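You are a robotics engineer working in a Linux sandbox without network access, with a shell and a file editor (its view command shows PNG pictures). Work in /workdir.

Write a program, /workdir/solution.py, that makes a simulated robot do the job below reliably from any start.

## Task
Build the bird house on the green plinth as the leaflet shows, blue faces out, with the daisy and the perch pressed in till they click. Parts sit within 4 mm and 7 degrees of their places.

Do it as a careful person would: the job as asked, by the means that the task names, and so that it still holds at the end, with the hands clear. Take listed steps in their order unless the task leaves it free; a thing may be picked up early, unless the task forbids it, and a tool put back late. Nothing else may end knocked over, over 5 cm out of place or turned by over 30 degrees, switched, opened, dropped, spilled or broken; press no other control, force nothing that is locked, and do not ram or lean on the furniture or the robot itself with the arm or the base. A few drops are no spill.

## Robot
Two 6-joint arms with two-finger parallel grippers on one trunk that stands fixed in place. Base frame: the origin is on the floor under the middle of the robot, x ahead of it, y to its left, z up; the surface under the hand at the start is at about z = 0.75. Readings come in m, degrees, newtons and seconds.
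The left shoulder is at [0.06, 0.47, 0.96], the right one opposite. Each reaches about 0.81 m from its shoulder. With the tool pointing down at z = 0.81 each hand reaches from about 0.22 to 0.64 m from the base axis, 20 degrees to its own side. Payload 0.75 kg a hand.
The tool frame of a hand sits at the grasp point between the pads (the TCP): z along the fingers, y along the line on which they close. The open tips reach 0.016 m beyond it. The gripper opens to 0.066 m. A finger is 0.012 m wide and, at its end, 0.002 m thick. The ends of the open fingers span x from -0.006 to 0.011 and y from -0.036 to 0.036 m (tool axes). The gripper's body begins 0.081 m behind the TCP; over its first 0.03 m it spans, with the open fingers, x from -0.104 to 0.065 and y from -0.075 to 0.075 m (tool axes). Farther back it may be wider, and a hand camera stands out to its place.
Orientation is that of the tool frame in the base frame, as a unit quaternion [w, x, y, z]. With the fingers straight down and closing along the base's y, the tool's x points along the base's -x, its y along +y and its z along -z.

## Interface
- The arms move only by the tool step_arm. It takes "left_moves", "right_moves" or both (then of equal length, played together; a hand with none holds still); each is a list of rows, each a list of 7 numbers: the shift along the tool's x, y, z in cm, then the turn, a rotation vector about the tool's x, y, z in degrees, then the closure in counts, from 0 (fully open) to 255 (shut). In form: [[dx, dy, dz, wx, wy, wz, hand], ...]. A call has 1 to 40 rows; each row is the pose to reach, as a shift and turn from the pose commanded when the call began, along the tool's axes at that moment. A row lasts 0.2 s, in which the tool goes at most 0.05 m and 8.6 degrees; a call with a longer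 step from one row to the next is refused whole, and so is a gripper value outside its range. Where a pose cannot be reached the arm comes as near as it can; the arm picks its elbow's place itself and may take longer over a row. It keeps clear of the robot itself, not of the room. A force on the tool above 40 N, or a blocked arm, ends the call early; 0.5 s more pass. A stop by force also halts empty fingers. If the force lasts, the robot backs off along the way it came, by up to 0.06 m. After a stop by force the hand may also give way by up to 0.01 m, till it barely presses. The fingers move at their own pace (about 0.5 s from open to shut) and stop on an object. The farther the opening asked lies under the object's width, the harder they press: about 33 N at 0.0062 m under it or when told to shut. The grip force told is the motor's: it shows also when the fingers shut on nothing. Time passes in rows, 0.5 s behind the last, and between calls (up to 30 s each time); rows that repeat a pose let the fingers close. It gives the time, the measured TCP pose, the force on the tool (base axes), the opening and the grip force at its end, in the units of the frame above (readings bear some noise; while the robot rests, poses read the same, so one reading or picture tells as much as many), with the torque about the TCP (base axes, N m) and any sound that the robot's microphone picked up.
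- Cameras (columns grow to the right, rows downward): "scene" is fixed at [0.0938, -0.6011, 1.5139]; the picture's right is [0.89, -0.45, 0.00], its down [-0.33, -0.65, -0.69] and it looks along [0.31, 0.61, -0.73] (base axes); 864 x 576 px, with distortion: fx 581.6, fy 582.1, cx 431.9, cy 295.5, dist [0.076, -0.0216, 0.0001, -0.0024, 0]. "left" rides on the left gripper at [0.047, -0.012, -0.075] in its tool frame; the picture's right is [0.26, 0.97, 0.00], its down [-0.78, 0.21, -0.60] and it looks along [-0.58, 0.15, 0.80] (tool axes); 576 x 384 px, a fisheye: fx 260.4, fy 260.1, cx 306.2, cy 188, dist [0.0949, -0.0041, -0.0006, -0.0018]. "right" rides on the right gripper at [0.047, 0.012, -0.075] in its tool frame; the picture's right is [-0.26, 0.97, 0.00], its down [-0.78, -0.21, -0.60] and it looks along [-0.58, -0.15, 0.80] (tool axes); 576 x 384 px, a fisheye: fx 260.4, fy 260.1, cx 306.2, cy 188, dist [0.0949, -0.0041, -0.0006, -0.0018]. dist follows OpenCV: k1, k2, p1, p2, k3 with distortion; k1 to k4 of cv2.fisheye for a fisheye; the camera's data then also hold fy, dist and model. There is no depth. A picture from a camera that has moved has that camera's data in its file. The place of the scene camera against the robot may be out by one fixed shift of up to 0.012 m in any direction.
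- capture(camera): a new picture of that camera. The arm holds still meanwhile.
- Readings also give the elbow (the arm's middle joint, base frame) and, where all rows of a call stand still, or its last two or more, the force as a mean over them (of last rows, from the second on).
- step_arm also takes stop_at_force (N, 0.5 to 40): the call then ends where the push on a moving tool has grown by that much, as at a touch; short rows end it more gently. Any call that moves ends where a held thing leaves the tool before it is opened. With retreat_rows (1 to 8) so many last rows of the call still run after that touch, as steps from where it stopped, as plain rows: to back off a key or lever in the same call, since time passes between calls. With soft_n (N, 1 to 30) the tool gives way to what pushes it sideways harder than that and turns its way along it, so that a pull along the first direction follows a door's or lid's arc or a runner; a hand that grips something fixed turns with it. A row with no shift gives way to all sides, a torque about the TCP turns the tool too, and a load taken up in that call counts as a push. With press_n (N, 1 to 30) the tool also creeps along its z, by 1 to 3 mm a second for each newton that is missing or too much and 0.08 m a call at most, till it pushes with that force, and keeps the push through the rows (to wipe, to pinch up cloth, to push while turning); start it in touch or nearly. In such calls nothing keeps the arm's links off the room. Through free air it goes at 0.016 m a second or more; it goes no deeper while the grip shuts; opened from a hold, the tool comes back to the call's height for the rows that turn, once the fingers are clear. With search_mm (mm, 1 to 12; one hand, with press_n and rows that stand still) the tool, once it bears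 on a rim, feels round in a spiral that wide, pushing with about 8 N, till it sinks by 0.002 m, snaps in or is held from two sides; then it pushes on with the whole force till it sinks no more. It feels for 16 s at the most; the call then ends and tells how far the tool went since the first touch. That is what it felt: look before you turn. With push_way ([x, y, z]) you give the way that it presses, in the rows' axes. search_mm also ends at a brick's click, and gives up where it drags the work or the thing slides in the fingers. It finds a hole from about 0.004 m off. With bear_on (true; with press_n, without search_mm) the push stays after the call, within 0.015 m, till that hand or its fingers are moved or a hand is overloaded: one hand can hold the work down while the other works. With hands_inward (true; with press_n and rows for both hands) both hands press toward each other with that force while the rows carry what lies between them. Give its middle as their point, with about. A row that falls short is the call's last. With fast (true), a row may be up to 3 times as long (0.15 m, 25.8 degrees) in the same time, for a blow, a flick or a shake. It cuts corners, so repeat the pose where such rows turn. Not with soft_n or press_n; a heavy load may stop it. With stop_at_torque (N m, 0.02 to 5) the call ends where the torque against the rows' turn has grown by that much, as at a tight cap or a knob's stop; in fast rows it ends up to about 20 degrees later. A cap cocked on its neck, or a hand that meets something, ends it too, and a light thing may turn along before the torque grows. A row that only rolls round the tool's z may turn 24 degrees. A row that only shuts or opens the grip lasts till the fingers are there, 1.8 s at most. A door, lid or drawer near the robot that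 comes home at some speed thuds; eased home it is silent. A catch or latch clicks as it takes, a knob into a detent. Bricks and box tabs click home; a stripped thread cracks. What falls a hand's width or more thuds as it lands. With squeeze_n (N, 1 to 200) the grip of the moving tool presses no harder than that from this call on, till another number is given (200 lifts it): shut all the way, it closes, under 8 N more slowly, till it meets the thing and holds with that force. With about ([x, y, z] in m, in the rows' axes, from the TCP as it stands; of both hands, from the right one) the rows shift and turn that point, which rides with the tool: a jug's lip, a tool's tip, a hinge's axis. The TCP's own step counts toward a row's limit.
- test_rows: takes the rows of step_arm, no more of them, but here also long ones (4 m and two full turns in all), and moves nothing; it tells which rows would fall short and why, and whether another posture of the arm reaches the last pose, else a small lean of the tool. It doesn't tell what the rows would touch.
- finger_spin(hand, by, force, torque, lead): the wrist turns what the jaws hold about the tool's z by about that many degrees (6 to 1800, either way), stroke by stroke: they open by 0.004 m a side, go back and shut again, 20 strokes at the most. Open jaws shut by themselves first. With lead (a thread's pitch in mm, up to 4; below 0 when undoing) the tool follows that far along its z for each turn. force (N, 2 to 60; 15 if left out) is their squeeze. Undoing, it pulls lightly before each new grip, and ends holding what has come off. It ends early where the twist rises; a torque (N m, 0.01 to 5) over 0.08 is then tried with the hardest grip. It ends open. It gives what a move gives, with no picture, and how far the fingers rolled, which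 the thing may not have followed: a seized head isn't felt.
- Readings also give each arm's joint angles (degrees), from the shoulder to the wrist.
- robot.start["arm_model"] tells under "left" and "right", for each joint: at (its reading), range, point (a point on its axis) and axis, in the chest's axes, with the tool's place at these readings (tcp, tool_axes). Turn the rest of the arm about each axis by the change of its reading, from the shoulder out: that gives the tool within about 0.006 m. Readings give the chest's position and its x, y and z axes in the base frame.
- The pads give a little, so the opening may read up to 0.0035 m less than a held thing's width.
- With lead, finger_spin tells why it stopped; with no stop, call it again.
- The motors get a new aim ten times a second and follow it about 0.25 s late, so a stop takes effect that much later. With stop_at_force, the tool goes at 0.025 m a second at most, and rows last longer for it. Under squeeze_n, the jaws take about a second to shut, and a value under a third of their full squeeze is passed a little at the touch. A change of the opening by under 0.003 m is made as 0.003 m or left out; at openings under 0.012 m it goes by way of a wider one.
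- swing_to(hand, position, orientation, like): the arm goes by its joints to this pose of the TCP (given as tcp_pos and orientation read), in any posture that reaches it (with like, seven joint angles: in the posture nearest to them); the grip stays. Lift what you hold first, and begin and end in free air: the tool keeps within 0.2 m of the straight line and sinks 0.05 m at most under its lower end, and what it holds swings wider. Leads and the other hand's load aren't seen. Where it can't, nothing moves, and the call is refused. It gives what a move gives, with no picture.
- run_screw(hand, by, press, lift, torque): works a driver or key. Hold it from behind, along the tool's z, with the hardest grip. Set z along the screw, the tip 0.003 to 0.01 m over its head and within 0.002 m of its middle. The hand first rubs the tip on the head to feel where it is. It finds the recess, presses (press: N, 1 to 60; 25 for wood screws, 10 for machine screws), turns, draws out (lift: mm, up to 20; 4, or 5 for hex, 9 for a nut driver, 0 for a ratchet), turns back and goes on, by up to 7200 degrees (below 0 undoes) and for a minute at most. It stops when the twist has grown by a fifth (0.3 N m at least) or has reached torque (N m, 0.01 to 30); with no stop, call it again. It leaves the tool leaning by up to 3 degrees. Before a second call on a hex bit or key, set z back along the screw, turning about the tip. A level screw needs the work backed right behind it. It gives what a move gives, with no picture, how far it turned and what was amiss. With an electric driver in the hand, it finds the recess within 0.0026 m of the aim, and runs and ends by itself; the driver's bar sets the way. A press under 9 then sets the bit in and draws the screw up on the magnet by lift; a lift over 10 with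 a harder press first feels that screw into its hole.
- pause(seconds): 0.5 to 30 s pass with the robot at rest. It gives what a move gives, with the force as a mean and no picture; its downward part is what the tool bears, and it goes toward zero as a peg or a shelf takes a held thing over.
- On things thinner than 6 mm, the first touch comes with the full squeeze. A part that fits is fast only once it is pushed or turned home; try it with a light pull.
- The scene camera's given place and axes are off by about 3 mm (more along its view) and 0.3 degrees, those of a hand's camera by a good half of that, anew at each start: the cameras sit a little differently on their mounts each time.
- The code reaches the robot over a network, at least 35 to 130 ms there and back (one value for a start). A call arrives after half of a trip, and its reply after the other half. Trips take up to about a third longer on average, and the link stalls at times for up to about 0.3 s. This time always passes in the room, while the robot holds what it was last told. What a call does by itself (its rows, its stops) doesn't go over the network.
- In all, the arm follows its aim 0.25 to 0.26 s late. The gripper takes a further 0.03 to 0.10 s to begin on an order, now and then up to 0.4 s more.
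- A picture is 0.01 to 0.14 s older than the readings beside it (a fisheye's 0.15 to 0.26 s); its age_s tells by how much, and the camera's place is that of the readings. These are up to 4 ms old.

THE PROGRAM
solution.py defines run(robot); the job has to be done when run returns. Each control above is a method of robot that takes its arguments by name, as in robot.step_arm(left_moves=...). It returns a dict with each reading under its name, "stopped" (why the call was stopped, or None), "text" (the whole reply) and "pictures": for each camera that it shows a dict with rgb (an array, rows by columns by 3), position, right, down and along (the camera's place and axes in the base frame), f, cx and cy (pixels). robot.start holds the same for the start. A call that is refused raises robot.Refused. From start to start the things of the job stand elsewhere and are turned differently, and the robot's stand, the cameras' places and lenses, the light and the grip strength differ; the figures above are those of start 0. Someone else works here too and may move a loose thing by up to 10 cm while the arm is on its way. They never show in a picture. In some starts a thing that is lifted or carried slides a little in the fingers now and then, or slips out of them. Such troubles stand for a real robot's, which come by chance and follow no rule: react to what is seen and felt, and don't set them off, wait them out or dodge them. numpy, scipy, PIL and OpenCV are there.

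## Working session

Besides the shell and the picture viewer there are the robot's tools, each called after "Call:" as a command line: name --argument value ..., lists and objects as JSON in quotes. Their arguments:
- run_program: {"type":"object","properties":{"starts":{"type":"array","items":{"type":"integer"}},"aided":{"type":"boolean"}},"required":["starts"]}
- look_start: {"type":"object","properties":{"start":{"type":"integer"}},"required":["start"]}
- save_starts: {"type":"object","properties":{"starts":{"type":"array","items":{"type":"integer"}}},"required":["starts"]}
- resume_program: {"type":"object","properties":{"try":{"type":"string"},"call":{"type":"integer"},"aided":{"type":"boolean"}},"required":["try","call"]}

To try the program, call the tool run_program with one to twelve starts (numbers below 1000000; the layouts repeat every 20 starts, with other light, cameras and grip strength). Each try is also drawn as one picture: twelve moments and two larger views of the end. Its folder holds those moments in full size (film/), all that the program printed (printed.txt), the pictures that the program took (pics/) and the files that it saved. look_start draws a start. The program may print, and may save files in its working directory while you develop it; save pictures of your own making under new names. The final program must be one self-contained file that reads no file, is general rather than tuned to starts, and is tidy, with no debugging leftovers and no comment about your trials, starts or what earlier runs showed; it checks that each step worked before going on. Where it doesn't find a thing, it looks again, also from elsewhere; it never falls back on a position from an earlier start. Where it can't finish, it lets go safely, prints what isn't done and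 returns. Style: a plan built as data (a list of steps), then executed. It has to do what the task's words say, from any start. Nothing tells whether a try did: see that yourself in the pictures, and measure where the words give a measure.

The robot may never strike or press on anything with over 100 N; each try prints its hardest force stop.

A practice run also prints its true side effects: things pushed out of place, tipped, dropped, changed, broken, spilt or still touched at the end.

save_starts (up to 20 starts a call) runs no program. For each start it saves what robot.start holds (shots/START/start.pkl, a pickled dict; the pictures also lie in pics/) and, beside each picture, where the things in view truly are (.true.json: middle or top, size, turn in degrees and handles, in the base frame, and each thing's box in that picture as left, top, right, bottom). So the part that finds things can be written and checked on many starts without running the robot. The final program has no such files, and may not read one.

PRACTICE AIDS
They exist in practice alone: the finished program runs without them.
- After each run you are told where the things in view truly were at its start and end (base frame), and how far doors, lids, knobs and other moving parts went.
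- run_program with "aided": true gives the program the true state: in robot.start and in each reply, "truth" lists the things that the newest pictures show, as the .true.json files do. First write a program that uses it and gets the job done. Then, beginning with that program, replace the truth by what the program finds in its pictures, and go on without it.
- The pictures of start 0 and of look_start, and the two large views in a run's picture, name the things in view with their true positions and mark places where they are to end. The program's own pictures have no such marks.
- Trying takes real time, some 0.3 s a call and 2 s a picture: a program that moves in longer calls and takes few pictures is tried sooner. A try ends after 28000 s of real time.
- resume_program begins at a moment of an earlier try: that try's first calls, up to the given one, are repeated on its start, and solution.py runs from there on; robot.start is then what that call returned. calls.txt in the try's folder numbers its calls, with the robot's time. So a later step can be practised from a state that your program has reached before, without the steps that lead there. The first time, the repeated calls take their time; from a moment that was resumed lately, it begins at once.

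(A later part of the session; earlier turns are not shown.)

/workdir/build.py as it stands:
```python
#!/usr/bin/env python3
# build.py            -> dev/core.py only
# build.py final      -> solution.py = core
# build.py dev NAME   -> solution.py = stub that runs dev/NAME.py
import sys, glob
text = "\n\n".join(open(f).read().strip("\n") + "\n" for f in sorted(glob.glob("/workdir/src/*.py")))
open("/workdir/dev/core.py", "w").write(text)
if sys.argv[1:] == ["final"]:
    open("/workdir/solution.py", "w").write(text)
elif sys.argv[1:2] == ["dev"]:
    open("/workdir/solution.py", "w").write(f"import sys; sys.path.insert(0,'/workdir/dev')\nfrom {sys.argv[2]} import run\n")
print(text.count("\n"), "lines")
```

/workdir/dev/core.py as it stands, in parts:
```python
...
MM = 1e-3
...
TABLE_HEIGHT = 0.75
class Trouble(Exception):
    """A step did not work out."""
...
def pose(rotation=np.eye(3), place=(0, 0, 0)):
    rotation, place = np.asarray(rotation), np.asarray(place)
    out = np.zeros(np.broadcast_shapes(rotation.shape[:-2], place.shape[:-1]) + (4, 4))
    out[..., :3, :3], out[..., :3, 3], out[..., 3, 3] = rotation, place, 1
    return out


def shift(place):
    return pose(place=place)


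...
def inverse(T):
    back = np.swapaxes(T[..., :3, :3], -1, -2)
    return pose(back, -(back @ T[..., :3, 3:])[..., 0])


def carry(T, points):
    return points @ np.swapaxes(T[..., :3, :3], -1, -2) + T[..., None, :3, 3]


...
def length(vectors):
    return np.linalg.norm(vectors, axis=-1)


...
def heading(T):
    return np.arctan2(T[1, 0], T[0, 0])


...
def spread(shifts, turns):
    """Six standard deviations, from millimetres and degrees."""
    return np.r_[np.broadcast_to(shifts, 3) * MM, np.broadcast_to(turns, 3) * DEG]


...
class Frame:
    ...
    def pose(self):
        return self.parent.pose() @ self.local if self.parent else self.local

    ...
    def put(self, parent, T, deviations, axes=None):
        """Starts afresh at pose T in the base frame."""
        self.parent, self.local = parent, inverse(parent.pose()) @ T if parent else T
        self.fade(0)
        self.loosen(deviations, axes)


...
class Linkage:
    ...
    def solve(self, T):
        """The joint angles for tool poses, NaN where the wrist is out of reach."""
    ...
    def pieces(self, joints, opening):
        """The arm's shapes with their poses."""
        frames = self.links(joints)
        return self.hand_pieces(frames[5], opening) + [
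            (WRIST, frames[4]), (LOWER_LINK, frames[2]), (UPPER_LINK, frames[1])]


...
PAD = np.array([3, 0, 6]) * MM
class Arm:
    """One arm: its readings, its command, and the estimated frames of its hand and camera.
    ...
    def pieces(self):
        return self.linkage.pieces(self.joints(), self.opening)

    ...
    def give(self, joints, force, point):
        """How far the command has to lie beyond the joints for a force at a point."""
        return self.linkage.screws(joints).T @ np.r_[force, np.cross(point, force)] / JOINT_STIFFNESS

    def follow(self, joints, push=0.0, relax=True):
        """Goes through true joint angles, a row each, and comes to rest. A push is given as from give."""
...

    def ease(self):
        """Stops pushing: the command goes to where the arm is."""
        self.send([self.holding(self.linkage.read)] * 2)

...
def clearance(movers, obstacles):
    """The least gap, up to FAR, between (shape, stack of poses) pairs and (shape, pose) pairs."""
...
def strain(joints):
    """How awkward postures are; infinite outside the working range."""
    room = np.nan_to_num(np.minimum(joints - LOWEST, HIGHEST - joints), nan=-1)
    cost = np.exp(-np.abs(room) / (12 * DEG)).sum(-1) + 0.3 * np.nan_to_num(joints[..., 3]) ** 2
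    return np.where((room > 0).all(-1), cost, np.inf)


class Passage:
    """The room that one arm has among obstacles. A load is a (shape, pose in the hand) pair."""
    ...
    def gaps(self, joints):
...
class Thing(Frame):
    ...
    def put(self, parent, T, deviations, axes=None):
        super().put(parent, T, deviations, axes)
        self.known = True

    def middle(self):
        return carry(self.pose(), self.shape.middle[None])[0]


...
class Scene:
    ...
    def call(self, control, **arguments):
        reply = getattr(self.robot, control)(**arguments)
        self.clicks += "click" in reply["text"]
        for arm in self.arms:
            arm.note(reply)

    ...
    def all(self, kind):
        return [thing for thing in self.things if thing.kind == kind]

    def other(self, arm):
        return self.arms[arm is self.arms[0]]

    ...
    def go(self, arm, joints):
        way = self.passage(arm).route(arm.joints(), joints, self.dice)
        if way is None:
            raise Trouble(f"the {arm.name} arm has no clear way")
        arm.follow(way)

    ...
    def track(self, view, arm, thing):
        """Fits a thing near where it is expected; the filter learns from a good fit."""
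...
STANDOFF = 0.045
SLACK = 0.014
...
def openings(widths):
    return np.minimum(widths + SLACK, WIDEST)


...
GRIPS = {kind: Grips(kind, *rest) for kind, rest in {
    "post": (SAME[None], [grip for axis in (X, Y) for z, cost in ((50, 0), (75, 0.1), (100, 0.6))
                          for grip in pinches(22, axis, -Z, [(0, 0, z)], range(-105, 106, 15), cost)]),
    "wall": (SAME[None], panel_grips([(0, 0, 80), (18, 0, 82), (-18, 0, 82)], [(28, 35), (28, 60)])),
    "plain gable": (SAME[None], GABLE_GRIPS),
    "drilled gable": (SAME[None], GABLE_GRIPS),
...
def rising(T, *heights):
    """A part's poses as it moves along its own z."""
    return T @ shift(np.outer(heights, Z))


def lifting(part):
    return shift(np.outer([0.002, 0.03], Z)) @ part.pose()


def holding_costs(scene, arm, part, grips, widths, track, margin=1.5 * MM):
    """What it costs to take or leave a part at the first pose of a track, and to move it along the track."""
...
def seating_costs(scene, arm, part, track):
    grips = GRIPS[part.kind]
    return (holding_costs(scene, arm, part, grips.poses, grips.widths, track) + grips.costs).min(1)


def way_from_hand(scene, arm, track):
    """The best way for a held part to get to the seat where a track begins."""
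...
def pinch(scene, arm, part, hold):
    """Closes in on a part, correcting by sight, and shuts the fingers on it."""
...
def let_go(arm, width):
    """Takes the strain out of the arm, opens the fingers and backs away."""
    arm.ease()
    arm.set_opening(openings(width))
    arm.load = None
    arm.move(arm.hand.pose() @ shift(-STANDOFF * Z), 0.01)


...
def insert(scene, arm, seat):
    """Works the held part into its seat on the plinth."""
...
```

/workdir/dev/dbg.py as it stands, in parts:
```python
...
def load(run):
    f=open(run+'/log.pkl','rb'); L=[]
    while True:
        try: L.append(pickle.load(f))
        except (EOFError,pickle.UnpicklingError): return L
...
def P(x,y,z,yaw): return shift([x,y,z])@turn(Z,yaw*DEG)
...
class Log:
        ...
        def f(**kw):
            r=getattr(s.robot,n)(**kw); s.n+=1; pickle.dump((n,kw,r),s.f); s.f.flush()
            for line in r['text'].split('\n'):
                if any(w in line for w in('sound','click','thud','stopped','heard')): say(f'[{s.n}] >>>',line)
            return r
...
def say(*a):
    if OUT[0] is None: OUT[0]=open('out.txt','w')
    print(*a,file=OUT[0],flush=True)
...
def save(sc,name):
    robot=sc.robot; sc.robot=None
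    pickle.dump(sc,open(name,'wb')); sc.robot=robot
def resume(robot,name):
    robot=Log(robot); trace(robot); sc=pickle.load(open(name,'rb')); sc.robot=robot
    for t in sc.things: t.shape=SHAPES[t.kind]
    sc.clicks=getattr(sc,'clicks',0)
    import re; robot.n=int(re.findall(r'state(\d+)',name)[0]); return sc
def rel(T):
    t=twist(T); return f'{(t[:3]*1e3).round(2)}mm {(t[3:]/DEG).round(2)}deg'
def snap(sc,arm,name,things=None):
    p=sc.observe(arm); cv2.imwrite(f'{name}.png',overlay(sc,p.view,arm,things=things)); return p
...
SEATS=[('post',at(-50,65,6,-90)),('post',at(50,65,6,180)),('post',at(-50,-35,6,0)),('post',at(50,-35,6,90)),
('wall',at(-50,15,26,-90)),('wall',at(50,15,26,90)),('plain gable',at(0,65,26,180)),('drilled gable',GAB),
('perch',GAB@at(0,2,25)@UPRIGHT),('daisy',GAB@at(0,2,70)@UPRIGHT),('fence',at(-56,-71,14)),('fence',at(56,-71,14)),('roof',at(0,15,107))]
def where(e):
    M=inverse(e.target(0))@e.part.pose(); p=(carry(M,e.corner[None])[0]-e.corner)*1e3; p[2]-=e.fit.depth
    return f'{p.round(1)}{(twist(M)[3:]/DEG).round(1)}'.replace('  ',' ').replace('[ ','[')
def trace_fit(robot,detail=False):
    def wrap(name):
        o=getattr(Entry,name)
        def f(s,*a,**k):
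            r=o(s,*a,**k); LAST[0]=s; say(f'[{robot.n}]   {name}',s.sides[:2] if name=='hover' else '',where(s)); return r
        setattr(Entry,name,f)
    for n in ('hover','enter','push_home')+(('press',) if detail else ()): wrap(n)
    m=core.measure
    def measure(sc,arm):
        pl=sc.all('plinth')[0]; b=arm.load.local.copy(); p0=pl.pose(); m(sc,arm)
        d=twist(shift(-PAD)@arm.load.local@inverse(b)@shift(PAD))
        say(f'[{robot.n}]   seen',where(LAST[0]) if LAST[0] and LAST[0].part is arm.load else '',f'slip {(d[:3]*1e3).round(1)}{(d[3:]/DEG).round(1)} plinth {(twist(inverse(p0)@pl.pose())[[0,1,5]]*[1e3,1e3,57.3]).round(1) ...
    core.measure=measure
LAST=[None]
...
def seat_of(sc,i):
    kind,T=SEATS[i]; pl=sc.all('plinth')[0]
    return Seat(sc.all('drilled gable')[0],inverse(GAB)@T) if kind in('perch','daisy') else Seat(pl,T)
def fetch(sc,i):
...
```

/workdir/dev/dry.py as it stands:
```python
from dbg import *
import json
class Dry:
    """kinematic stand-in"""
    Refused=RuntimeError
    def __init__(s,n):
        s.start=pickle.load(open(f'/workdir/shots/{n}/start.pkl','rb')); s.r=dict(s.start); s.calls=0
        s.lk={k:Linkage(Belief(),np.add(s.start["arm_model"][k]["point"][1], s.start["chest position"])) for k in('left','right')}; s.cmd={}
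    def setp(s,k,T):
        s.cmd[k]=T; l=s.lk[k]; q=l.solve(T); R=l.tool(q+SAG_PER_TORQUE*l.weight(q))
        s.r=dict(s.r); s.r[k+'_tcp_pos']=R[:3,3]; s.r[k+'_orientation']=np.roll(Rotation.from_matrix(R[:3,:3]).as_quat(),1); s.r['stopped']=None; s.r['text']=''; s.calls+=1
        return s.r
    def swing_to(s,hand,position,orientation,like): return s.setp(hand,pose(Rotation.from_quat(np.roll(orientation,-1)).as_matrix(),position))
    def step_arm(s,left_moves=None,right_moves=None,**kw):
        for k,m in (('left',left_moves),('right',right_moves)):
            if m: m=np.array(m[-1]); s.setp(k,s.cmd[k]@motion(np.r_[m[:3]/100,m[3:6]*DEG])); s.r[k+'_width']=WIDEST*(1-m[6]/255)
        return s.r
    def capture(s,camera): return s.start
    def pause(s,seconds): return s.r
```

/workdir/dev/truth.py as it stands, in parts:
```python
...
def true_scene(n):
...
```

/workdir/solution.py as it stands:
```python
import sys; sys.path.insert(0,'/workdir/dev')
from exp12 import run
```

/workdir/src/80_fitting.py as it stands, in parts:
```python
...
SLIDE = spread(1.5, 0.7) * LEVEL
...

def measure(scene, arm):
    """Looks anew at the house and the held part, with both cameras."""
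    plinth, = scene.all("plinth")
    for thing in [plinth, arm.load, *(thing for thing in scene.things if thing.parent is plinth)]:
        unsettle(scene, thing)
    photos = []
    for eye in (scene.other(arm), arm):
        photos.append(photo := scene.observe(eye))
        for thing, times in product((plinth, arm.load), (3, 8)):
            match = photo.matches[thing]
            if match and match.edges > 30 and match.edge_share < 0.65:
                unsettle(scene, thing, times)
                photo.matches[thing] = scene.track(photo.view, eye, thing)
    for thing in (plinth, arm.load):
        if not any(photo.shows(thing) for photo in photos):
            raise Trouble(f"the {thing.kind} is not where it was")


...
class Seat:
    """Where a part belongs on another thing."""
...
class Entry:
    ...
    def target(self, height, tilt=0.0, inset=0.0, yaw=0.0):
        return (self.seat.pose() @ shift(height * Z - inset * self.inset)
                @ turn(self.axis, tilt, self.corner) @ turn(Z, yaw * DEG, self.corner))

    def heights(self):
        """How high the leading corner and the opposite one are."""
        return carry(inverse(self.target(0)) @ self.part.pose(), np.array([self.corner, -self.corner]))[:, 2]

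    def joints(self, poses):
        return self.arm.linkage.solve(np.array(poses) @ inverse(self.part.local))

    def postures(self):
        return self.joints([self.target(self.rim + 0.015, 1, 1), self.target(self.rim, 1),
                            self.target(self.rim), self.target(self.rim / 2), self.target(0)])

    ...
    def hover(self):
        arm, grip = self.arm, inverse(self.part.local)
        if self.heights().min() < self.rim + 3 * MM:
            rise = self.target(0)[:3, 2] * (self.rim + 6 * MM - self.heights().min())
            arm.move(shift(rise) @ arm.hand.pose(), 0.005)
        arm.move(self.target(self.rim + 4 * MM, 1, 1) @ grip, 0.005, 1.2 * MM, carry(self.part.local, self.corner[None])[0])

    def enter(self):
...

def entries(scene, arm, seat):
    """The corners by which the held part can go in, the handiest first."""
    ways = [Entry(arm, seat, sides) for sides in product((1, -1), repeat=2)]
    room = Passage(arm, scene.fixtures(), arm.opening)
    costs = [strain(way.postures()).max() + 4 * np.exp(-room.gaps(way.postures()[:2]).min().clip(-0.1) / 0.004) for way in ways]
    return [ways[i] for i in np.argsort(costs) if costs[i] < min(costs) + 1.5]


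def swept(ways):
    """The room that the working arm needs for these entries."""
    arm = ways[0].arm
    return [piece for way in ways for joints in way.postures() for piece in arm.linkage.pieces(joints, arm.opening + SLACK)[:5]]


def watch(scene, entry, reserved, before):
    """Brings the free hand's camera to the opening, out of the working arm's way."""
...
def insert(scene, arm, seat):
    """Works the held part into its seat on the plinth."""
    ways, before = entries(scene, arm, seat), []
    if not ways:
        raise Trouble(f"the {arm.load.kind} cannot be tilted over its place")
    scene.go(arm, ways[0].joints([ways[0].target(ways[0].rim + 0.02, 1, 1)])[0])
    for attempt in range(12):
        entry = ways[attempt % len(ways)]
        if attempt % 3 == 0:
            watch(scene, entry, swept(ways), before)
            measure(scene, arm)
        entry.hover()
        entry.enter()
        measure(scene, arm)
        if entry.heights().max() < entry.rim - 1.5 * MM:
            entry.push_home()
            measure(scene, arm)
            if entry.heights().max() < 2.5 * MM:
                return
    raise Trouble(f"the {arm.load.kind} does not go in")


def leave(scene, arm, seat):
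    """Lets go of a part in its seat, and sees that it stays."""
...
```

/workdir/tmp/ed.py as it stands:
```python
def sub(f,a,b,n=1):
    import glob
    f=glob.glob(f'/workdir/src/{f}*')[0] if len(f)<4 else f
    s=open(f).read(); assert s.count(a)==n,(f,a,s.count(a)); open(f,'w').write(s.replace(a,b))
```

View /workdir/tmp/v.png

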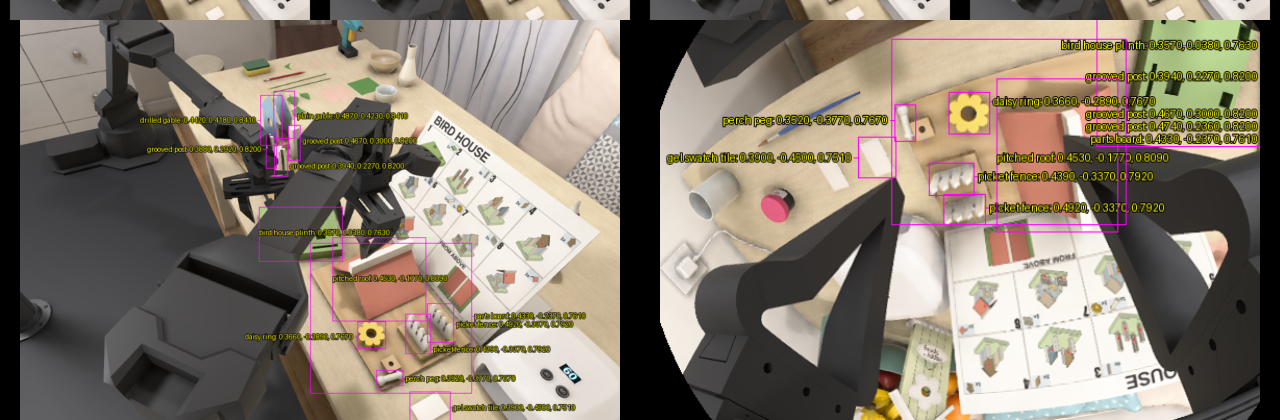

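```bash
cd /workdir && cat > tmp/gap.py <<'E'
import sys,time; sys.path.insert(0,'dev')
from truth import *
for n in range(20):
    sc=true_scene(n); pl=sc.all('plinth')[0]; ob=[(t.shape,t.pose()) for t in sc.things if t is not pl]
    out=[]
    for x in (.37,.40,.43):
        ys=np.arange(-.15,.15,.002); g=clearance([(pl.shape,np.array([P(x,y,.752,-38) for y in ys]))],ob); out.append(f'x{x}: y{ys[g>=g.max()-1e-6].mean():.3f} g{g.max()*1e3:.0f}')
    print(n,(pl.middle()[:2]*1e3).round(),round(heading(pl.pose())/DEG),[(t.middle()[:2]*1e3).round().tolist() for t in sc.things if t.kind in('left board','right board','leaflet')],out, (sc.arms[1].linkage.shoulder*1e3).round() if n==0 else '')
E
python3 tmp/gap.py
```

```text
0 [429.  44.] -77 [[423.0, 336.0], [432.0, -233.0], [650.0, -190.0]] ['x0.37: y0.048 g1', 'x0.4: y0.048 g2', 'x0.43: y0.050 g4'] [  60. -470.  960.]
1 [430. -88.] 176 [[407.0, 197.0], [412.0, -385.0], [651.0, -335.0]] ['x0.37: y-0.080 g4', 'x0.4: y-0.092 g10', 'x0.43: y-0.094 g11'] 
2 [402.  54.] 110 [[400.0, 357.0], [415.0, -235.0], [649.0, -184.0]] ['x0.37: y0.054 g10', 'x0.4: y0.058 g13', 'x0.43: y0.062 g15'] 
3 [495.  50.] -90 [[454.0, 318.0], [479.0, -238.0], [704.0, -193.0]] ['x0.37: y0.044 g-1', 'x0.4: y0.038 g-3', 'x0.43: y0.038 g-3'] 
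4 [ 395. -100.] -90 [[324.0, 181.0], [372.0, -379.0], [602.0, -322.0]] ['x0.37: y-0.100 g1', 'x0.4: y-0.098 g-2', 'x0.43: y-0.106 g-3'] 
5 [406.  62.] -96 [[408.0, 360.0], [406.0, -233.0], [631.0, -188.0]] ['x0.37: y0.064 g18', 'x0.4: y0.064 g17', 'x0.43: y0.072 g8'] 
6 [489. -10.] -87 [[463.0, 268.0], [469.0, -333.0], [694.0, -288.0]] ['x0.37: y-0.024 g23', 'x0.4: y-0.028 g23', 'x0.43: y-0.030 g23'] 
7 [442.  62.] -88 [[391.0, 359.0], [417.0, -223.0], [650.0, -190.0]] ['x0.37: y0.068 g12', 'x0.4: y0.068 g12', 'x0.43: y0.068 g13'] 
8 [377.   2.] -93 [[333.0, 307.0], [353.0, -272.0], [597.0, -232.0]] ['x0.37: y0.018 g8', 'x0.4: y0.018 g4', 'x0.43: y-0.003 g-3'] 
9 [423.  58.] -88 [[391.0, 335.0], [430.0, -222.0], [655.0, -177.0]] ['x0.37: y0.058 g1', 'x0.4: y0.056 g-1', 'x0.43: y0.056 g-0'] 
10 [404.  37.] -85 [[398.0, 339.0], [415.0, -235.0], [640.0, -190.0]] ['x0.37: y0.048 g4', 'x0.4: y0.050 g6', 'x0.43: y0.052 g7'] 
11 [393.  -9.] -12 [[397.0, 286.0], [415.0, -285.0], [640.0, -240.0]] ['x0.37: y0.002 g8', 'x0.4: y0.002 g6', 'x0.43: y0.000 g6'] 
12 [437.  18.] -92 [[385.0, 297.0], [402.0, -271.0], [627.0, -226.0]] ['x0.37: y0.012 g2', 'x0.4: y0.012 g6', 'x0.43: y0.018 g2'] 
13 [329. 100.] 174 [[356.0, 417.0], [350.0, -177.0], [584.0, -134.0]] ['x0.37: y0.122 g14', 'x0.4: y0.134 g4', 'x0.43: y0.098 g-2'] 
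14 [392. -37.] -94 [[335.0, 250.0], [365.0, -323.0], [590.0, -278.0]] ['x0.37: y-0.036 g8', 'x0.4: y-0.026 g0', 'x0.43: y-0.048 g-4'] 
15 [395.  50.] -90 [[357.0, 338.0], [349.0, -222.0], [574.0, -177.0]] ['x0.37: y0.056 g-4', 'x0.4: y0.062 g-2', 'x0.43: y0.052 g-2'] 
16 [372. -53.] 9 [[331.0, 240.0], [340.0, -333.0], [600.0, -280.0]] ['x0.37: y-0.046 g7', 'x0.4: y-0.038 g-1', 'x0.43: y-0.036 g-3'] 
17 [316. -23.] -91 [[342.0, 290.0], [365.0, -285.0], [589.0, -150.0]] ['x0.37: y0.014 g-3', 'x0.4: y0.012 g-2', 'x0.43: y-0.010 g-4'] 
18 [ 348. -109.] 88 [[424.0, 183.0], [400.0, -386.0], [631.0, -336.0]] ['x0.37: y-0.106 g1', 'x0.4: y-0.110 g-2', 'x0.43: y-0.104 g-1'] 
19 [367. 108.] -94 [[354.0, 412.0], [354.0, -161.0], [607.0, -135.0]] ['x0.37: y0.122 g4', 'x0.4: y0.126 g8', 'x0.43: y0.136 g3'] 
```

```bash
cd /workdir && ./build.py >/dev/null; (python3 tmp/p2.py 0 0:.38,.048,-72 0:.38,.048,-38 0:.40,.048,0 13:.37,.122,-38 13:.37,.122,-75 > tmp/a.txt &  python3 tmp/p2.py 4 4:.38,-.1,-72 4:.37,-.1,-38  18:.37,-.106,-10 18:.37,-.106,-38 18 > tmp/b.txt; wait); cat tmp/a.txt tmp/b.txt
```

```text
0 [429.  44.] -77 6s post 0.8 l15@75 | post 1.4 l30@75 | post 0.6 l0@50 | post 1.2 l15@75 | wall 1.1 l15@80 | wall 3.5 l45@82 | plai 1.2 l30@132 | dril 0.9 l30@132 | perc 5.0 r75@42 | dais 4.0 r20@19 | fenc 4.5 r30@42E | fenc 1.6 r30@42 | roof 1.7 r45@95
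0:.38,.048,-72 [380.  48.] -72 7s post 0.7 l15@75 | post 1.1 l15@75 | post 0.6 l0@50 | post 1.0 l15@75 | wall 1.0 l15@80 | wall 2.5 l30@82 | plai 1.0 l30@132 | dril 0.8 l15@132 | perc 5.1 r75@42 | dais 11.5 r40@18 | fenc 3.3 r15@42E | fenc 1.6 r30@42 | roof 1.5 r30@96
0:.38,.048,-38 [380.  48.] -38 6s post 0.6 l0@75 | post 0.9 l15@75 | post 0.6 l0@50 | post 1.1 l15@75 | wall 1.0 l0@80 | wall 2.8 l30@80 | plai 0.9 l15@132 | dril 0.9 l15@132 | perc 4.9 r75@42 | dais 5.5 r40@19 | fenc 2.8 r15@42E | fenc 1.8 r30@42 | roof 1.0 r30@97
0:.40,.048,0 [400.  48.] 0 6s post 0.6 l0@75 | post 0.7 l15@75 | post 0.9 l0@50 | post 1.2 l15@75 | wall 1.1 l0@80 | wall 1.8 l30@80 | plai 0.9 l15@132 | dril 1.1 l30@132 | perc 5.1 r75@42 | dais 4.4 r30@18 | fenc 1.6 r30@42 | fenc 3.1 r15@42E | roof 1.5 r45@96
13:.37,.122,-38 [370. 122.] -38 8s post 0.6 l0@75 | post 0.7 l0@75 | post 0.6 l0@75 | post 0.8 l15@75 | wall 1.1 l0@80 | wall 1.7 l0@80 | plai 0.9 l15@132 | dril 0.7 l15@132 | perc 11.1 r80@19>60@44 | dais NONE | fenc 3.4 r15@42E | fenc 3.2 r15@42E | roof 1.6 r45@96
13:.37,.122,-75 [370. 122.] -75 8s post 0.6 l0@75 | post 0.8 l15@75 | post 0.6 l15@75 | post 0.7 l0@75 | wall 1.1 l0@80 | wall 1.6 l30@82 | plai 0.9 l15@132 | dril 0.7 l15@132 | perc 7.1 r90@43 | dais NONE | fenc NONE | fenc 1.8 r30@42 | roof 2.9 r60@95
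4 [ 395. -100.] -90 8s post 1.1 r30@75 | post 1.1 r30@75 | post 1.2 l15@75 | post 2.2 r45@75 | wall 3.2 l45@82 | wall 5.4 l50@35>15@80 | plai 2.9 l45@112 | dril 1.4 l45@132 | perc NONE | dais 4.9 r30@18 | fenc 3.0 r15@42E | fenc 2.0 r30@42 | roof 0.6 r15@97
4:.38,-.1,-72 [ 380. -100.] -72 8s post 1.1 r15@75 | post 1.3 r30@75 | post 1.1 l15@75 | post 1.9 r45@75 | wall 9.6 l30@82>30@82 | wall 5.4 l50@35>15@80 | plai 1.9 l45@132 | dril 1.4 l30@112 | perc NONE | dais NONE | fenc 2.6 r30@42 | fenc 2.6 r15@42 | roof 0.7 r15@97
4:.37,-.1,-38 [ 370. -100.] -38 8s post 1.0 l15@75 | post 1.3 r15@75 | post 1.3 r30@75 | post 1.9 r45@75 | wall 3.2 l30@80 | wall 5.4 l50@35>15@80 | plai 1.5 l30@112 | dril 1.6 l45@132 | perc NONE | dais NONE | fenc 2.5 r15@42 | fenc 1.2 r30@42 | roof 0.7 r15@97
18:.37,-.106,-10 [ 370. -106.] -10 10s post 0.9 l15@75 | post 2.0 r30@75 | post 3.4 l30@100 | post 5.9 l60@50>15@100 | wall 2.1 l30@82 | wall 4.8 l45@80 | plai 2.5 l30@132 | dril 5.2 l0@112>60@112 | perc 1.6 r50@28 | dais 4.8 r20@19 | fenc 2.6 r15@42 | fenc 2.2 r30@42 | roof 0.7 r15@97
18:.37,-.106,-38 [ 370. -106.] -38 9s post 1.1 l15@75 | post 2.2 r30@75 | post 1.5 l30@75 | post 5.6 l45@100 | wall 3.7 l30@80 | wall 6.5 l50@35>15@80 | plai 2.4 l30@132 | dril 1.8 l45@132 | perc 2.6 r50@28 | dais 5.7 r20@19 | fenc 2.5 r15@42 | fenc 1.5 r30@42 | roof 0.6 r15@97
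18 [ 348. -109.] 88 8s post 1.7 r30@75 | post 0.9 l15@75 | post 3.1 l45@100 | post 2.6 l15@50 | wall 8.5 l45@82>30@82 | wall 2.6 l30@80 | plai 1.3 l30@112 | dril 2.8 l45@112 | perc 3.5 r60@28 | dais NONE | fenc 1.6 r30@42 | fenc 5.3 r15@42>45@42 | roof 0.6 r15@97
```

```bash
cd /workdir && cat > tmp/p4.py <<'E'
import sys,time; sys.path.insert(0,'dev')
from truth import *
kind=sys.argv[1]; I=[s[0] for s in SEATS].index(kind)
for arg in sys.argv[2:]:
    n=int(arg.split(':')[0]); sc=true_scene(n); pl=sc.all('plinth')[0]
    if ':' in arg:
        x,y,yaw=map(float,arg.split(':')[1].split(',')); pl.put(sc.table,P(x,y,.75,yaw),spread(.1,.1))
    for k,T in SEATS[:I]: [t for t in sc.all(k) if t.parent is not pl][0].put(pl,pl.pose()@T,spread(.1,.1))
    part=sc.all(kind)[0]; G=GRIPS[kind]; track=rising(pl.pose()@SEATS[I][1],0,.005,.02)
    print(arg); f=lambda v:' '.join('  - ' if not np.isfinite(x) else f'{x:4.1f}' for x in v)
    print('lean     ',' '.join(f'{np.degrees(np.arctan2(np.cross(g[:3,2],-Z)@g[:3,1],-g[2,2])):4.0f}' for g in G.poses[:,0]))
    for a in sc.arms:
        pk=holding_costs(sc,a,part,G.poses,G.widths,lifting(part)).min(1)
        if np.isfinite(pk).any(): print(a.name[0],'pick   ',f(pk))
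        ik=strain(a.linkage.solve(track[0]@G.poses)).min(1); print(a.name[0],'seat ik',f(ik))
        print(a.name[0],'seat   ',f(seating_costs(sc,a,part,track)))
E
python3 tmp/p4.py daisy 0 0:.38,.048,-38 13:.37,.122,-38 4:.37,-.1,-38 4
```

```text
0
lean        60   50   40   30   20   10    0  -10  -20  -30  -40  -50  -60
l seat ik  0.4  0.5  0.6  0.8  1.1  1.4  1.8  1.4  1.1  0.8  0.6  0.5  0.4
l seat      -    -    -    -    -    -    -    -   3.2   -    -    -    - 
r pick      -   3.4  1.7  1.1  0.7  0.6  0.6  0.6  0.6  1.0  6.2   -    - 
r seat ik  0.4  0.5  0.7  1.0  1.3  1.6  1.9  1.6  1.3  1.0  0.7  0.5  0.4
r seat      -    -    -    -    -    -    -    -   3.4  3.5  5.2   -    - 
0:.38,.048,-38
lean        60   50   40   30   20   10    0  -10  -20  -30  -40  -50  -60
l seat ik  0.7  0.8  1.2   -    -    -    -    -    -    -   2.0  1.8  1.7
l seat      -    -    -    -    -    -    -    -    -    -    -    -    - 
r pick      -   3.4  1.7  1.1  0.7  0.6  0.6  0.6  0.6  1.0  6.2   -    - 
r seat ik  0.8  0.9  1.2  1.7  2.5   -    -    -   2.4  1.7  1.2  0.9  0.4
r seat      -   3.4  3.8  5.0   -    -    -    -    -    -   3.9   -    - 
13:.37,.122,-38
lean        60   50   40   30   20   10    0  -10  -20  -30  -40  -50  -60
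l seat ik  0.4  0.6  0.8  1.0  1.5   -    -    -   2.0  1.3  0.9  0.6  0.4
l seat      -    -    -    -    -    -    -    -    -    -    -    -    - 
r pick      -    -    -   2.5  1.9  2.0  2.0  2.2  2.2  2.2   -    -    - 
r seat ik  0.9  1.0  1.2  1.5  2.1  3.1   -   3.0  2.0  1.5  1.2  0.7  0.4
r seat      -   3.5  4.0   -    -    -    -    -    -    -   4.0   -    - 
4:.37,-.1,-38
lean        60   50   40   30   20   10    0  -10  -20  -30  -40  -50  -60
l seat ik   -    -    -    -    -    -    -    -    -    -    -    -    - 
l seat      -    -    -    -    -    -    -    -    -    -    -    -    - 
r pick      -    -   1.8  1.2  1.0  0.9  0.9  0.8  0.7  1.0   -    -    - 
r seat ik  0.6  0.9  1.4  1.9  2.6   -    -    -   2.5  1.8  1.3  0.9  0.6
r seat      -   3.2   -    -    -    -    -    -    -    -    -    -    - 
4
lean        60   50   40   30   20   10    0  -10  -20  -30  -40  -50  -60
l seat ik   -   1.4  1.3  1.4  1.8   -    -    -   2.3  2.4  1.8   -    - 
l seat      -    -    -    -    -    -    -    -    -    -    -    -    - 
r pick      -    -   1.8  1.2  1.0  0.9  0.9  0.8  0.7  1.0   -    -    - 
r seat ik  0.3  0.5  0.7  0.8  1.0  1.2  1.5  1.2  1.0  0.8  0.7  0.5  0.3
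r seat      -    -    -    -    -    -    -    -    -   3.9  2.8   -    - 
```

```bash
cd /workdir
python3 - <<'E'
import sys; sys.path.insert(0,'dev')
from dbg import *
L=load('runs/032_start0')
for n,kw,r in L:
    if 'heard' in r.get('text',''): print(list(r.keys())); print(r['text'][-700:])
E
cat go.sh; sed -n 1,60p src/72_search.py
```

```text
['stopped', 'text', 'clock', 'left_tcp_pos', 'left_orientation', 'left_ft_force', 'left_mean force', 'left_ft_torque', 'left_width', 'left_grip_force', 'left_joint angles', 'left_elbow', 'right_tcp_pos', 'right_orientation', 'right_ft_force', 'right_mean force', 'right_ft_torque', 'right_width', 'right_grip_force', 'right_joint angles', 'right_elbow', "left joints allow a turn about the tool's z of", 'chest position', 'chest axes', 'heard', 'truth', 'pictures']
eft_ft_torque: [-0.24, 0.16, -0.25]
left_width: 0.0095
left_grip_force: 32.7
left_joint angles: [62.3, 43.1, 0.0, 77.9, -35.1, 59.8, 97.8]
left_elbow: [0.1759, 0.2501, 1.1381]
right_tcp_pos: [0.4422, -0.0283, 0.7943]
right_orientation: [-0.215, 0.848, -0.462, -0.145]
right_ft_force: [2.4, 3.2, 21.9]
right_mean force: [2.19, 3.5, 22.63]
right_ft_torque: [0.06, 0.01, 0.01]
right_width: 0.0
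right_grip_force: 25.4
right_joint angles: [41.2, 47.4, 0.0, 73.1, 34.2, 46.2, -102.8]
right_elbow: [0.257, -0.2979, 1.119]
left joints allow a turn about the tool's z of: [270.0, -70.0]
chest position: [-0.0004, -0.0, 0.9599]
chest axes: [[1.0, 0.0, 0.0004], [0.0, 1.0, 0.0], [-0.0004, 0.0, 1.0]]
heard: snap
#!/bin/bash
# go.sh RUN CALL FIRST LAST [exp] : point the dev experiment at a saved state
e=${5:-exp9}
sed -i "s#^STATE,FIRST,LAST_=.*#STATE,FIRST,LAST_='$(ls -d /workdir/runs/$1*)/state$2.pkl',$3,$4#" /workdir/dev/$e.py
cd /workdir && ./build.py dev $e && python3 -c "
import sys; sys.path.insert(0,'dev'); import $e"
# -------------------------------------------------------------------------------- looking for things

def lying(height, *turns):
    return [shift(height * MM * Z) @ T for T in turns]


QUARTERS = turn(Z, np.arange(4) * 90 * DEG)
# How each loose part can rest on a level surface, and after how many degrees it looks the same.
RESTS = {
    "roof": ([SAME], 180),
    "daisy": ([SAME, *lying(17, turn(X, np.pi))], 45),
    "perch": (lying(7.7, UPRIGHT), 360),
    "post": ([SAME, *lying(11, *UPRIGHT @ QUARTERS)], 360),
    **{kind: (lying(3, UPRIGHT, UPRIGHT.T), 360) for kind in ("wall", "plain gable", "drilled gable", "fence")},
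}
PERCH_BLOCK = shift(np.array([120, -66, 16]) * MM)
TABLE_EDGE = 0.2
LEVEL = np.array([1, 1, 0.01, 0.01, 0.01, 1])


def ground(scene, thing, centre, reach, step):
    """A grid of the places within reach of a centre where a thing could lie."""
    xy = centre[:2] + np.array([*product(*(np.arange(-r, r, step) for r in np.broadcast_to(reach, 2)))])
    places = np.c_[xy, np.full(len(xy), scene.table.pose()[2, 3])]
    heights, tops = np.arange(1, 40, 2) * MM, np.zeros(len(xy))
    for other in scene.things if thing.kind in RESTS else ():
        if other.known and other is not thing:
            gaps = other.shape.distance(carry(inverse(other.pose()), places[:, None] + heights[:, None] * Z))
            tops = np.maximum(tops, ((gaps < 0.005 * (other.kind in ROUGH)) * (heights + MM)).max(1))
    return (places + tops[:, None] * Z)[tops < 0.035]


def resting_poses(scene, thing, centre, reach):
    """The ways in which a thing may rest within reach of a centre, and how far off the best may be."""
    rests, period = RESTS.get(thing.kind, ([SAME], 360))
    step = 0.003 + 0.06 * thing.shape.size
    angle = min(15 * DEG, 1.5 * step / thing.shape.size)
    centred = [shift(-carry(T, thing.shape.middle[None])[0] * [1, 1, 0]) @ T for T in rests]
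    turns = (turn(Z, np.arange(0, period * DEG, angle))[:, None] @ np.array(centred)).reshape(-1, 4, 4)
    poses = (shift(ground(scene, thing, centre, reach, step))[:, None] @ turns).reshape(-1, 4, 4)
    deviations = np.r_[step / 2, step / 2, 0.002, 8 * DEG, 8 * DEG, angle / 2]
    return poses, deviations * (1 if thing.kind in RESTS else LEVEL)


def axes_of(shape, T):
    """The base frame's axes, at the middle of a shape."""
    return shift(carry(T, shape.middle[None])[..., 0, :])


def evidence(shape, T, deviations, sights):
    """Fits a shape near pose T in several pictures: the total score, and the poses of the good fits."""
    into = adjoint(inverse(T) @ axes_of(shape, T))
    covariance = into * np.square(deviations + spread(1.5, 0.4)) @ into.T
    fits = [(view.fit(shape, eye @ T, eye @ T, covariance, screens, (5, 3.5, 2.5, 2)), eye) for view, eye, screens in sights]
    good = sorted((fit for fit in fits if fit[0].good), key=lambda fit: -fit[0].score)
    return sum(match.score for match, _ in fits), [inverse(eye) @ match.pose for match, eye in good]


def search(scene, thing, photos, centre, reach, shape=None):
    """The places where pictures seem to show a thing at rest, as (score, good fits), the best first."""
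```

```bash
cd /workdir && sed -n 60,129p src/72_search.py; cat src/74_survey.py
```

```text
    """The places where pictures seem to show a thing at rest, as (score, good fits), the best first."""
    shape = shape or thing.shape
    poses, deviations = resting_poses(scene, thing, centre, reach)
    sights = [photo.sight(scene.in_sight(thing)) for photo in photos]

    def scatter(poses):
        axes = axes_of(shape, poses)
        return axes @ motion(scene.dice.normal(size=(len(poses), 6)) * deviations) @ inverse(axes) @ poses

    count = 24 if shape.size < 0.1 else 8
    guesses = [*shortlist(shape, poses, sights, count, 0.012 + 0.03 * shape.size, scatter)]
    guesses += [board.pose() @ PERCH_BLOCK for board in scene.all("right board") if thing.kind == "perch"]
    places = []
    for score, fits in sorted((evidence(shape, T, deviations, sights) for T in guesses), key=lambda find: -find[0]):
        if fits and all(apart(fits[0], other[0], shape.middle)[0] > shape.size for _, other in places):
            places.append((score, fits))
    return places


def set_down(scene, thing, T, doubt=3):
    """Notes that a thing rests at about pose T. A loose part may lie askew on an edge."""
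    if thing.kind in RESTS:
        thing.put(scene.table, T, spread(doubt, doubt * 0.05 / thing.shape.size), axes_of(thing.shape, T))
    else:
        flat = shift([*T[:2, 3], scene.table.pose()[2, 3]]) @ turn(Z, heading(T))
        thing.put(scene.table, flat, spread(doubt, doubt / 2) * LEVEL)


def look_round(scene, point, distance, count, things=(), arm=None, places=None):
    """Pictures from several sides of things or places about a point, by default with the nearer arm."""
    arm, before, photos = arm or scene.arms[int(point[1] < 0)], [], []
    scene.park(scene.other(arm))
    for _ in range(count):
        before.append(scene.face(arm, point, distance, things, before, places))
        photos.append(scene.observe(arm))
    return photos


def look_further(scene, thing, photos, centre, reach):
    """Pictures of the places that the pictures so far show least."""
    places = ground(scene, thing, centre, reach, 0.02) + 0.008 * Z
    places = places[places[:, 0] > TABLE_EDGE]
    shown = np.zeros(len(places))
    for view, eye, screens in (photo.sight(scene.in_sight(thing)) for photo in photos):
        points = carry(eye, places)
        shown += view.visible(points, screens) * np.minimum(1, (0.27 / length(points)) ** 2)
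    near = length(places[:, None] - places) < 0.08
    need = 0.4 ** shown * np.exp(-length(places[:, :2] - centre[:2]) / np.max(reach))
    best = np.argmax(near @ need * scene.dice.uniform(0.7, 1, len(places)))
    wanted = scene.dice.choice(places, 60, p=need * near[best] / (need @ near[best]))
    return look_round(scene, wanted.mean(0), 0.16 + 1.5 * thing.shape.size ** 2 / 0.1, 2, places=wanted)


def locate(scene, thing, centre, reach, photos=(), shape=None):
    """Finds a thing on the table, if need be with more pictures. A small one is then seen from close by."""
    photos, thing.known, refuted, small = list(photos), False, [], thing.shape.size < 0.1
    for attempt in range(8):
        if attempt or not photos:
            photos += look_further(scene, thing, photos, centre, reach)
        for score, fits in search(scene, thing, photos[-8:], centre, reach, shape)[:2]:
            middle = carry(fits[0], thing.shape.middle[None])[0]
            if small and score > 3 and all(length(middle - place) > 0.02 for place in refuted):
                close = look_round(scene, middle, 0.11 + thing.shape.size, 3, places=carry(fits[0], thing.shape.spots[::8]))
                score, fits = (search(scene, thing, close, middle, 0.015) or [(0, [])])[0]
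                refuted.append(middle)
            elif small:
                continue
            if score > 8 and len(fits) > 1:
                return set_down(scene, thing, fits[0])
    raise Trouble(f"the {thing.kind} is nowhere to be seen")
# ------------------------------------------------------------------------------------ the first look

def at(x, y, z, degrees=0):
    return shift(np.array([x, y, z]) * MM) @ turn(Z, degrees * DEG)


WORKPLACE = np.array([0.4, 0, TABLE_HEIGHT])
PANELS = ("wall", "wall", "drilled gable", "plain gable")
RACKS = {"left board": [("post", at(*xy, 13)) for xy in POST_RACK] + [("wall", at(*xy, 13)) for xy in PANEL_RACK],
         "right board": [("fence", at(*xy, 13)) for xy in FENCE_RACK]}


def calibrate(scene, arm, plinth):
    """Learns the arm's errors and the light's hue from views of the plinth, which is found on the way."""
    before, photos = [], []
    for attempt in range(10):
        point = plinth.middle() if plinth.known else WORKPLACE + scene.dice.normal(size=3) * [0.02, 0.04, 0] * attempt
        before.append(scene.face(arm, point, 0.36, [plinth] * plinth.known, before[-3:]))
        photo = scene.observe(arm)
        if not plinth.known:
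            for score, fits in search(scene, plinth, [photo], point, 0.2)[:1]:
                if score > 7:
                    set_down(scene, plinth, fits[0], doubt=25)
                    photo.matches[plinth] = scene.track(photo.view, arm, plinth)
        if photo.shows(plinth) and photo.matches[plinth].edges > 120:
            cells = photo.view.patches(plinth.shape, photo.matches[plinth].pose, scene.screens(arm, plinth))[0]
            arm.cast = np.median(photo.view.hues[cells], axis=0) - PAINTS[GREEN][:2]
            photos.append(photo)
        if len(photos) == 3:
            return photos
    raise Trouble(f"the {arm.name} camera does not see the plinth")


def tell_apart(scene, photos, board, parts, places, turns):
    """Settles which of the parts stands at which place of a rack, and which way round."""
    scores = {}
    for (i, place), kind in product(enumerate(places), {part.kind for part in parts}):
        sights = [photo.sight(scene.in_sight(parts[i])) for photo in photos]
        tries = [(evidence(SHAPES[kind], board.pose() @ place @ T, spread(0.5, 1.5), sights)[0], T) for T in turns]
        scores[i, kind] = max(tries, key=lambda scored: scored[0])
    best = max(permutations(parts), key=lambda order: sum(scores[i, part.kind][0] for i, part in enumerate(order)))
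    for i, part in enumerate(best):
        part.put(board, board.pose() @ places[i] @ scores[i, part.kind][1], spread(0.5, [2.5, 1, 1]))


def survey(scene):
    """Finds the plinth, then everything around it."""
    plinth, (left, right), photos = scene.add("plinth"), scene.arms, {}
    for arm in scene.arms:
        arm.anchor()
    for arm, side in ((left, 1), (right, -1)):
        scene.park(scene.other(arm))
        photos[arm] = calibrate(scene, arm, plinth)
        photos[arm] += look_round(scene, plinth.middle() + 0.28 * side * Y, 0.36, 3, arm=arm)
    photos[right] += look_round(scene, plinth.middle() + [0.13, -0.45, 0], 0.4, 2, arm=right)
    centre, boards = plinth.middle(), {}
    locate(scene, scene.add("roof"), centre - 0.25 * Y, 0.2, photos[right])
    for arm, side, (kind, rack) in zip(scene.arms, (1, -1), RACKS.items()):
        board = boards[arm] = scene.add(kind)
        laden = board.shape.joined([(SHAPES[kind], T) for kind, T in rack])
        locate(scene, board, centre + 0.28 * side * Y, 0.13, photos[arm], laden)
        for (kind, T), panel in zip(rack, PANELS * 2):
            scene.add(panel if kind == "wall" else kind).put(board, board.pose() @ T, spread(0.5, [2.5, 1, 1]))
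    for kind, offset in (("leaflet", (0.25, -0.23, 0)), ("lamp", (0.2, -0.55, 0))):
        thing = scene.add(kind)
        for _, fits in search(scene, thing, photos[right], centre + offset, 0.15)[:1]:
            set_down(scene, thing, fits[0])
    scene.unseen = []
    for kind, reach in (("daisy", 0.2), ("perch", 0.22)):
        locate(scene, scene.add(kind), boards[right].middle() - 0.06 * Y, reach, photos[right][-6:])
    board, places = boards[left], [T for _, T in RACKS["left board"]]
    parts = [thing for thing in scene.things if thing.parent is board]
    for which, turns in ((slice(0, 4), QUARTERS), (slice(4, 8), QUARTERS[::2])):
        middle = np.mean([part.middle() for part in parts[which]], axis=0)
        close = look_round(scene, middle, 0.2, 3, parts[which], left)
        tell_apart(scene, close, board, parts[which], places[which], turns)
```

```bash
cd /workdir && cat > src/82_pressing.py <<'E'
# ---------------------------------------------------------------------------------------- push fits
# The house is too light to stand against the push. So the free hand takes a gable by its top, bears
# down on it and pushes back.

BEARING = 24
PUSHES = range(6, 31, 3)


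def steadying(scene, holder, reserved):
    """A gable, and a (grip, width) by which the free hand can hold it, clear of the reserved room."""
    options = []
    for kind, penalty in (("drilled gable", 0), ("plain gable", 3)):
        (gable,), grips = scene.all(kind), GRIPS[kind]
        costs = holding_costs(scene, holder, gable, grips.poses, grips.widths, gable.pose()[None]) + grips.costs
        for index in zip(*np.nonzero(np.isfinite(costs))):
            grip, width = grips.poses[index], grips.widths[index]
            joints = holder.linkage.solve(gable.pose() @ rising(grip, 0, -STANDOFF))
            gap = Passage(holder, reserved, openings(width)).gaps(joints).min()
            if gap > 6 * MM:
                options.append((costs[index] + penalty + 4 * np.exp(-gap / 0.012), gable, (grip, width)))
    if not options:
        raise Trouble(f"the {holder.name} hand finds no place to hold the house")
    return min(options, key=lambda option: option[0])[1:]


def push_till_click(scene, entry, holder):
    """Pushes harder step by step, and tells whether the part was heard to click."""
    arm, (plinth,), heard = entry.arm, scene.all("plinth"), scene.clicks
    way, start, stand = -entry.target(0)[:3, 2], entry.heights().mean(), holder.hand.pose() @ shift(PAD)
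    share = 0.15 + (entry.target(0)[2, 3] - TABLE_HEIGHT) / (stand[2, 3] - TABLE_HEIGHT)

    def load_with(force, bearing=BEARING):
        holder.bear(-bearing * Z - share * force * way)
        arm.press([entry.part.pose() @ shift(-MM * Z)] * 2, force * way, np.zeros(3))

    load_with(3)
    for force in PUSHES:
        load_with(force)
        if scene.clicks > heard or start - entry.heights().mean() > 0.022:
            break
    for force in range(force - 6, 0, -6):
        load_with(force)
    arm.ease()
    holder.ease()
    slid = (holder.hand.pose() @ shift(PAD) - stand)[:3, 3] * [1, 1, 0]
    plinth.put(scene.table, shift(slid) @ plinth.pose(), SLIDE)
    return scene.clicks > heard


def press_in(scene, arm, seat):
    """Centres the held part in its hole in the gable, and presses it in till it clicks."""
    ways, before, holder = approach(scene, arm, seat), [], scene.other(arm)
    for _ in range(2):
        watch(scene, ways[0], swept(ways), before)
        measure(scene, arm, seat.base)
    gable, hold = steadying(scene, holder, swept(ways))
    pinch(scene, holder, gable, hold)
    clicked = False
    for attempt in range(8):
        entry = ways[attempt % len(ways)]
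        measure(scene, arm, seat.base)
        holder.bear(-8 * Z)
        entry.hover()
        entry.enter()
        measure(scene, arm, seat.base)
        if entry.offset() < 1.5 * MM and (clicked := push_till_click(scene, entry, holder)):
            break
    let_go(holder, hold[1])
    if not clicked:
        raise Trouble(f"the {arm.load.kind} does not click in")
    measure(scene, arm, seat.base)
E
python3 - <<'E'
import sys; sys.path.insert(0,'tmp')
from ed import sub
sub('70','''        self.clicks += "click" in reply["text"]''','''        self.clicks += any(sound in str(reply.get("heard")) for sound in ("click", "snap"))''')
sub('60','''    def ease(self):''','''    def bear(self, force):
        """Pushes with the pads from where the hand is."""
        joints = self.joints()
        self.follow(np.array([joints] * 2), self.give(joints, force, carry(self.hand.pose(), PAD[None])[0]), relax=False)

    def ease(self):''')
sub('80','''def measure(scene, arm):
    """Looks anew at the house and the held part, with both cameras."""''','''def measure(scene, arm, base):
    """Looks anew at the house, at the thing that takes the held part and at that part, with both cameras."""''')
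sub('80','''product((plinth, arm.load), (3, 8))''','''product((plinth, base, arm.load), (3, 8))''')
sub('80','''    for thing in (plinth, arm.load):
        if not any''','''    for thing in (base, arm.load):
        if not any''')
sub('80','''    def joints(self, poses):''','''    def offset(self):
        """How far the part's end is off the opening's axis."""
        return length((inverse(self.target(0)) @ self.part.pose())[:2, 3])

    def joints(self, poses):''')
sub('80','''def entries(scene, arm, seat):
    """The corners by which the held part can go in, the handiest first."""''','''def approach(scene, arm, seat):
    """Brings the held part before its opening. Gives the corners by which it can go in, the handiest first."""''')
sub('80','''    return [ways[i] for i in np.argsort(costs) if costs[i] < min(costs) + 1.5]
''','''    ways = [ways[i] for i in np.argsort(costs) if costs[i] < min(costs) + 1.5]
    if not ways:
        raise Trouble(f"the {arm.load.kind} cannot be tilted over its place")
    scene.go(arm, ways[0].joints([ways[0].target(ways[0].rim + 0.02, 1, 1)])[0])
    return ways
''')
sub('80','''    ways, before = entries(scene, arm, seat), []
    if not ways:
        raise Trouble(f"the {arm.load.kind} cannot be tilted over its place")
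    scene.go(arm, ways[0].joints([ways[0].target(ways[0].rim + 0.02, 1, 1)])[0])
''','''    ways, before = approach(scene, arm, seat), []
''')
sub('80','''    arm = ways[0].arm
    return [piece for way in ways for joints in way.postures() for piece in arm.linkage.pieces(joints, arm.opening + SLACK)[:5]]''','''    arm = ways[0].arm
    room = [piece for way in ways for joints in way.postures() for piece in arm.linkage.pieces(joints, arm.opening + SLACK)[:5]]
    return room + [(arm.load.shape, ways[0].target(height)) for height in (0, ways[0].rim + 0.015)]''')
s=open('src/80_fitting.py').read().replace('measure(scene, arm)\n','measure(scene, arm, seat.base)\n'); open('src/80_fitting.py','w').write(s)
s=open('dev/dbg.py').read().replace('def measure(sc,arm):','def measure(sc,arm,base):').replace('m(sc,arm)\n','m(sc,arm,base)\n'); 
s=s.replace("    m=core.measure\n","""    pr=Arm.press
    def press(s,poses,force,point):
        pr(s,poses,force,point)
        if length(force)>2.9 and not point.any():
            R=LAST[0].target(0)[:3,:3]; o=s.scene.other(s)
            say(f'[{robot.n}]    F {length(force):.0f}',where(LAST[0]),(s.reply[s.name+'_ft_force']@R).round(0),(o.reply[o.name+'_ft_force']@R).round(0),(o.hand.pose()[:3,3]@R*1e3).round(1))
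    Arm.press=press
    m=core.measure
""")
open('dev/dbg.py','w').write(s)
E
cat > dev/exp13.py <<'E'
from dbg import *
STATE,FIRST,LAST_='/workdir/runs/029_start0/state601.pkl',8,9
def run(robot):
    sc=resume(robot,STATE); robot=sc.robot; trace_fit(robot); pl=sc.all('plinth')[0]
    for i in range(FIRST,LAST_):
        held=[a for a in sc.arms if a.load]
        if held:
            arm=held[0]; seat=seat_of(sc,i); seat=Seat(seat.base,seat.local@way_from_hand(sc,arm,rising(seat.pose(),0,.017)).symmetry)
        else: arm,seat=fetch(sc,i)
        part=arm.load
        (press_in if part.kind in('perch','daisy') else insert)(sc,arm,seat); save(sc,f'state{robot.n}.pkl')
        leave(sc,arm,seat); say('final',rel(inverse(seat.pose())@part.pose())); snap(sc,arm,f'end{i}'); save(sc,f'state{robot.n}.pkl')
E
./go.sh 029 601 8 9 exp13
```

```text
1889 lines
```

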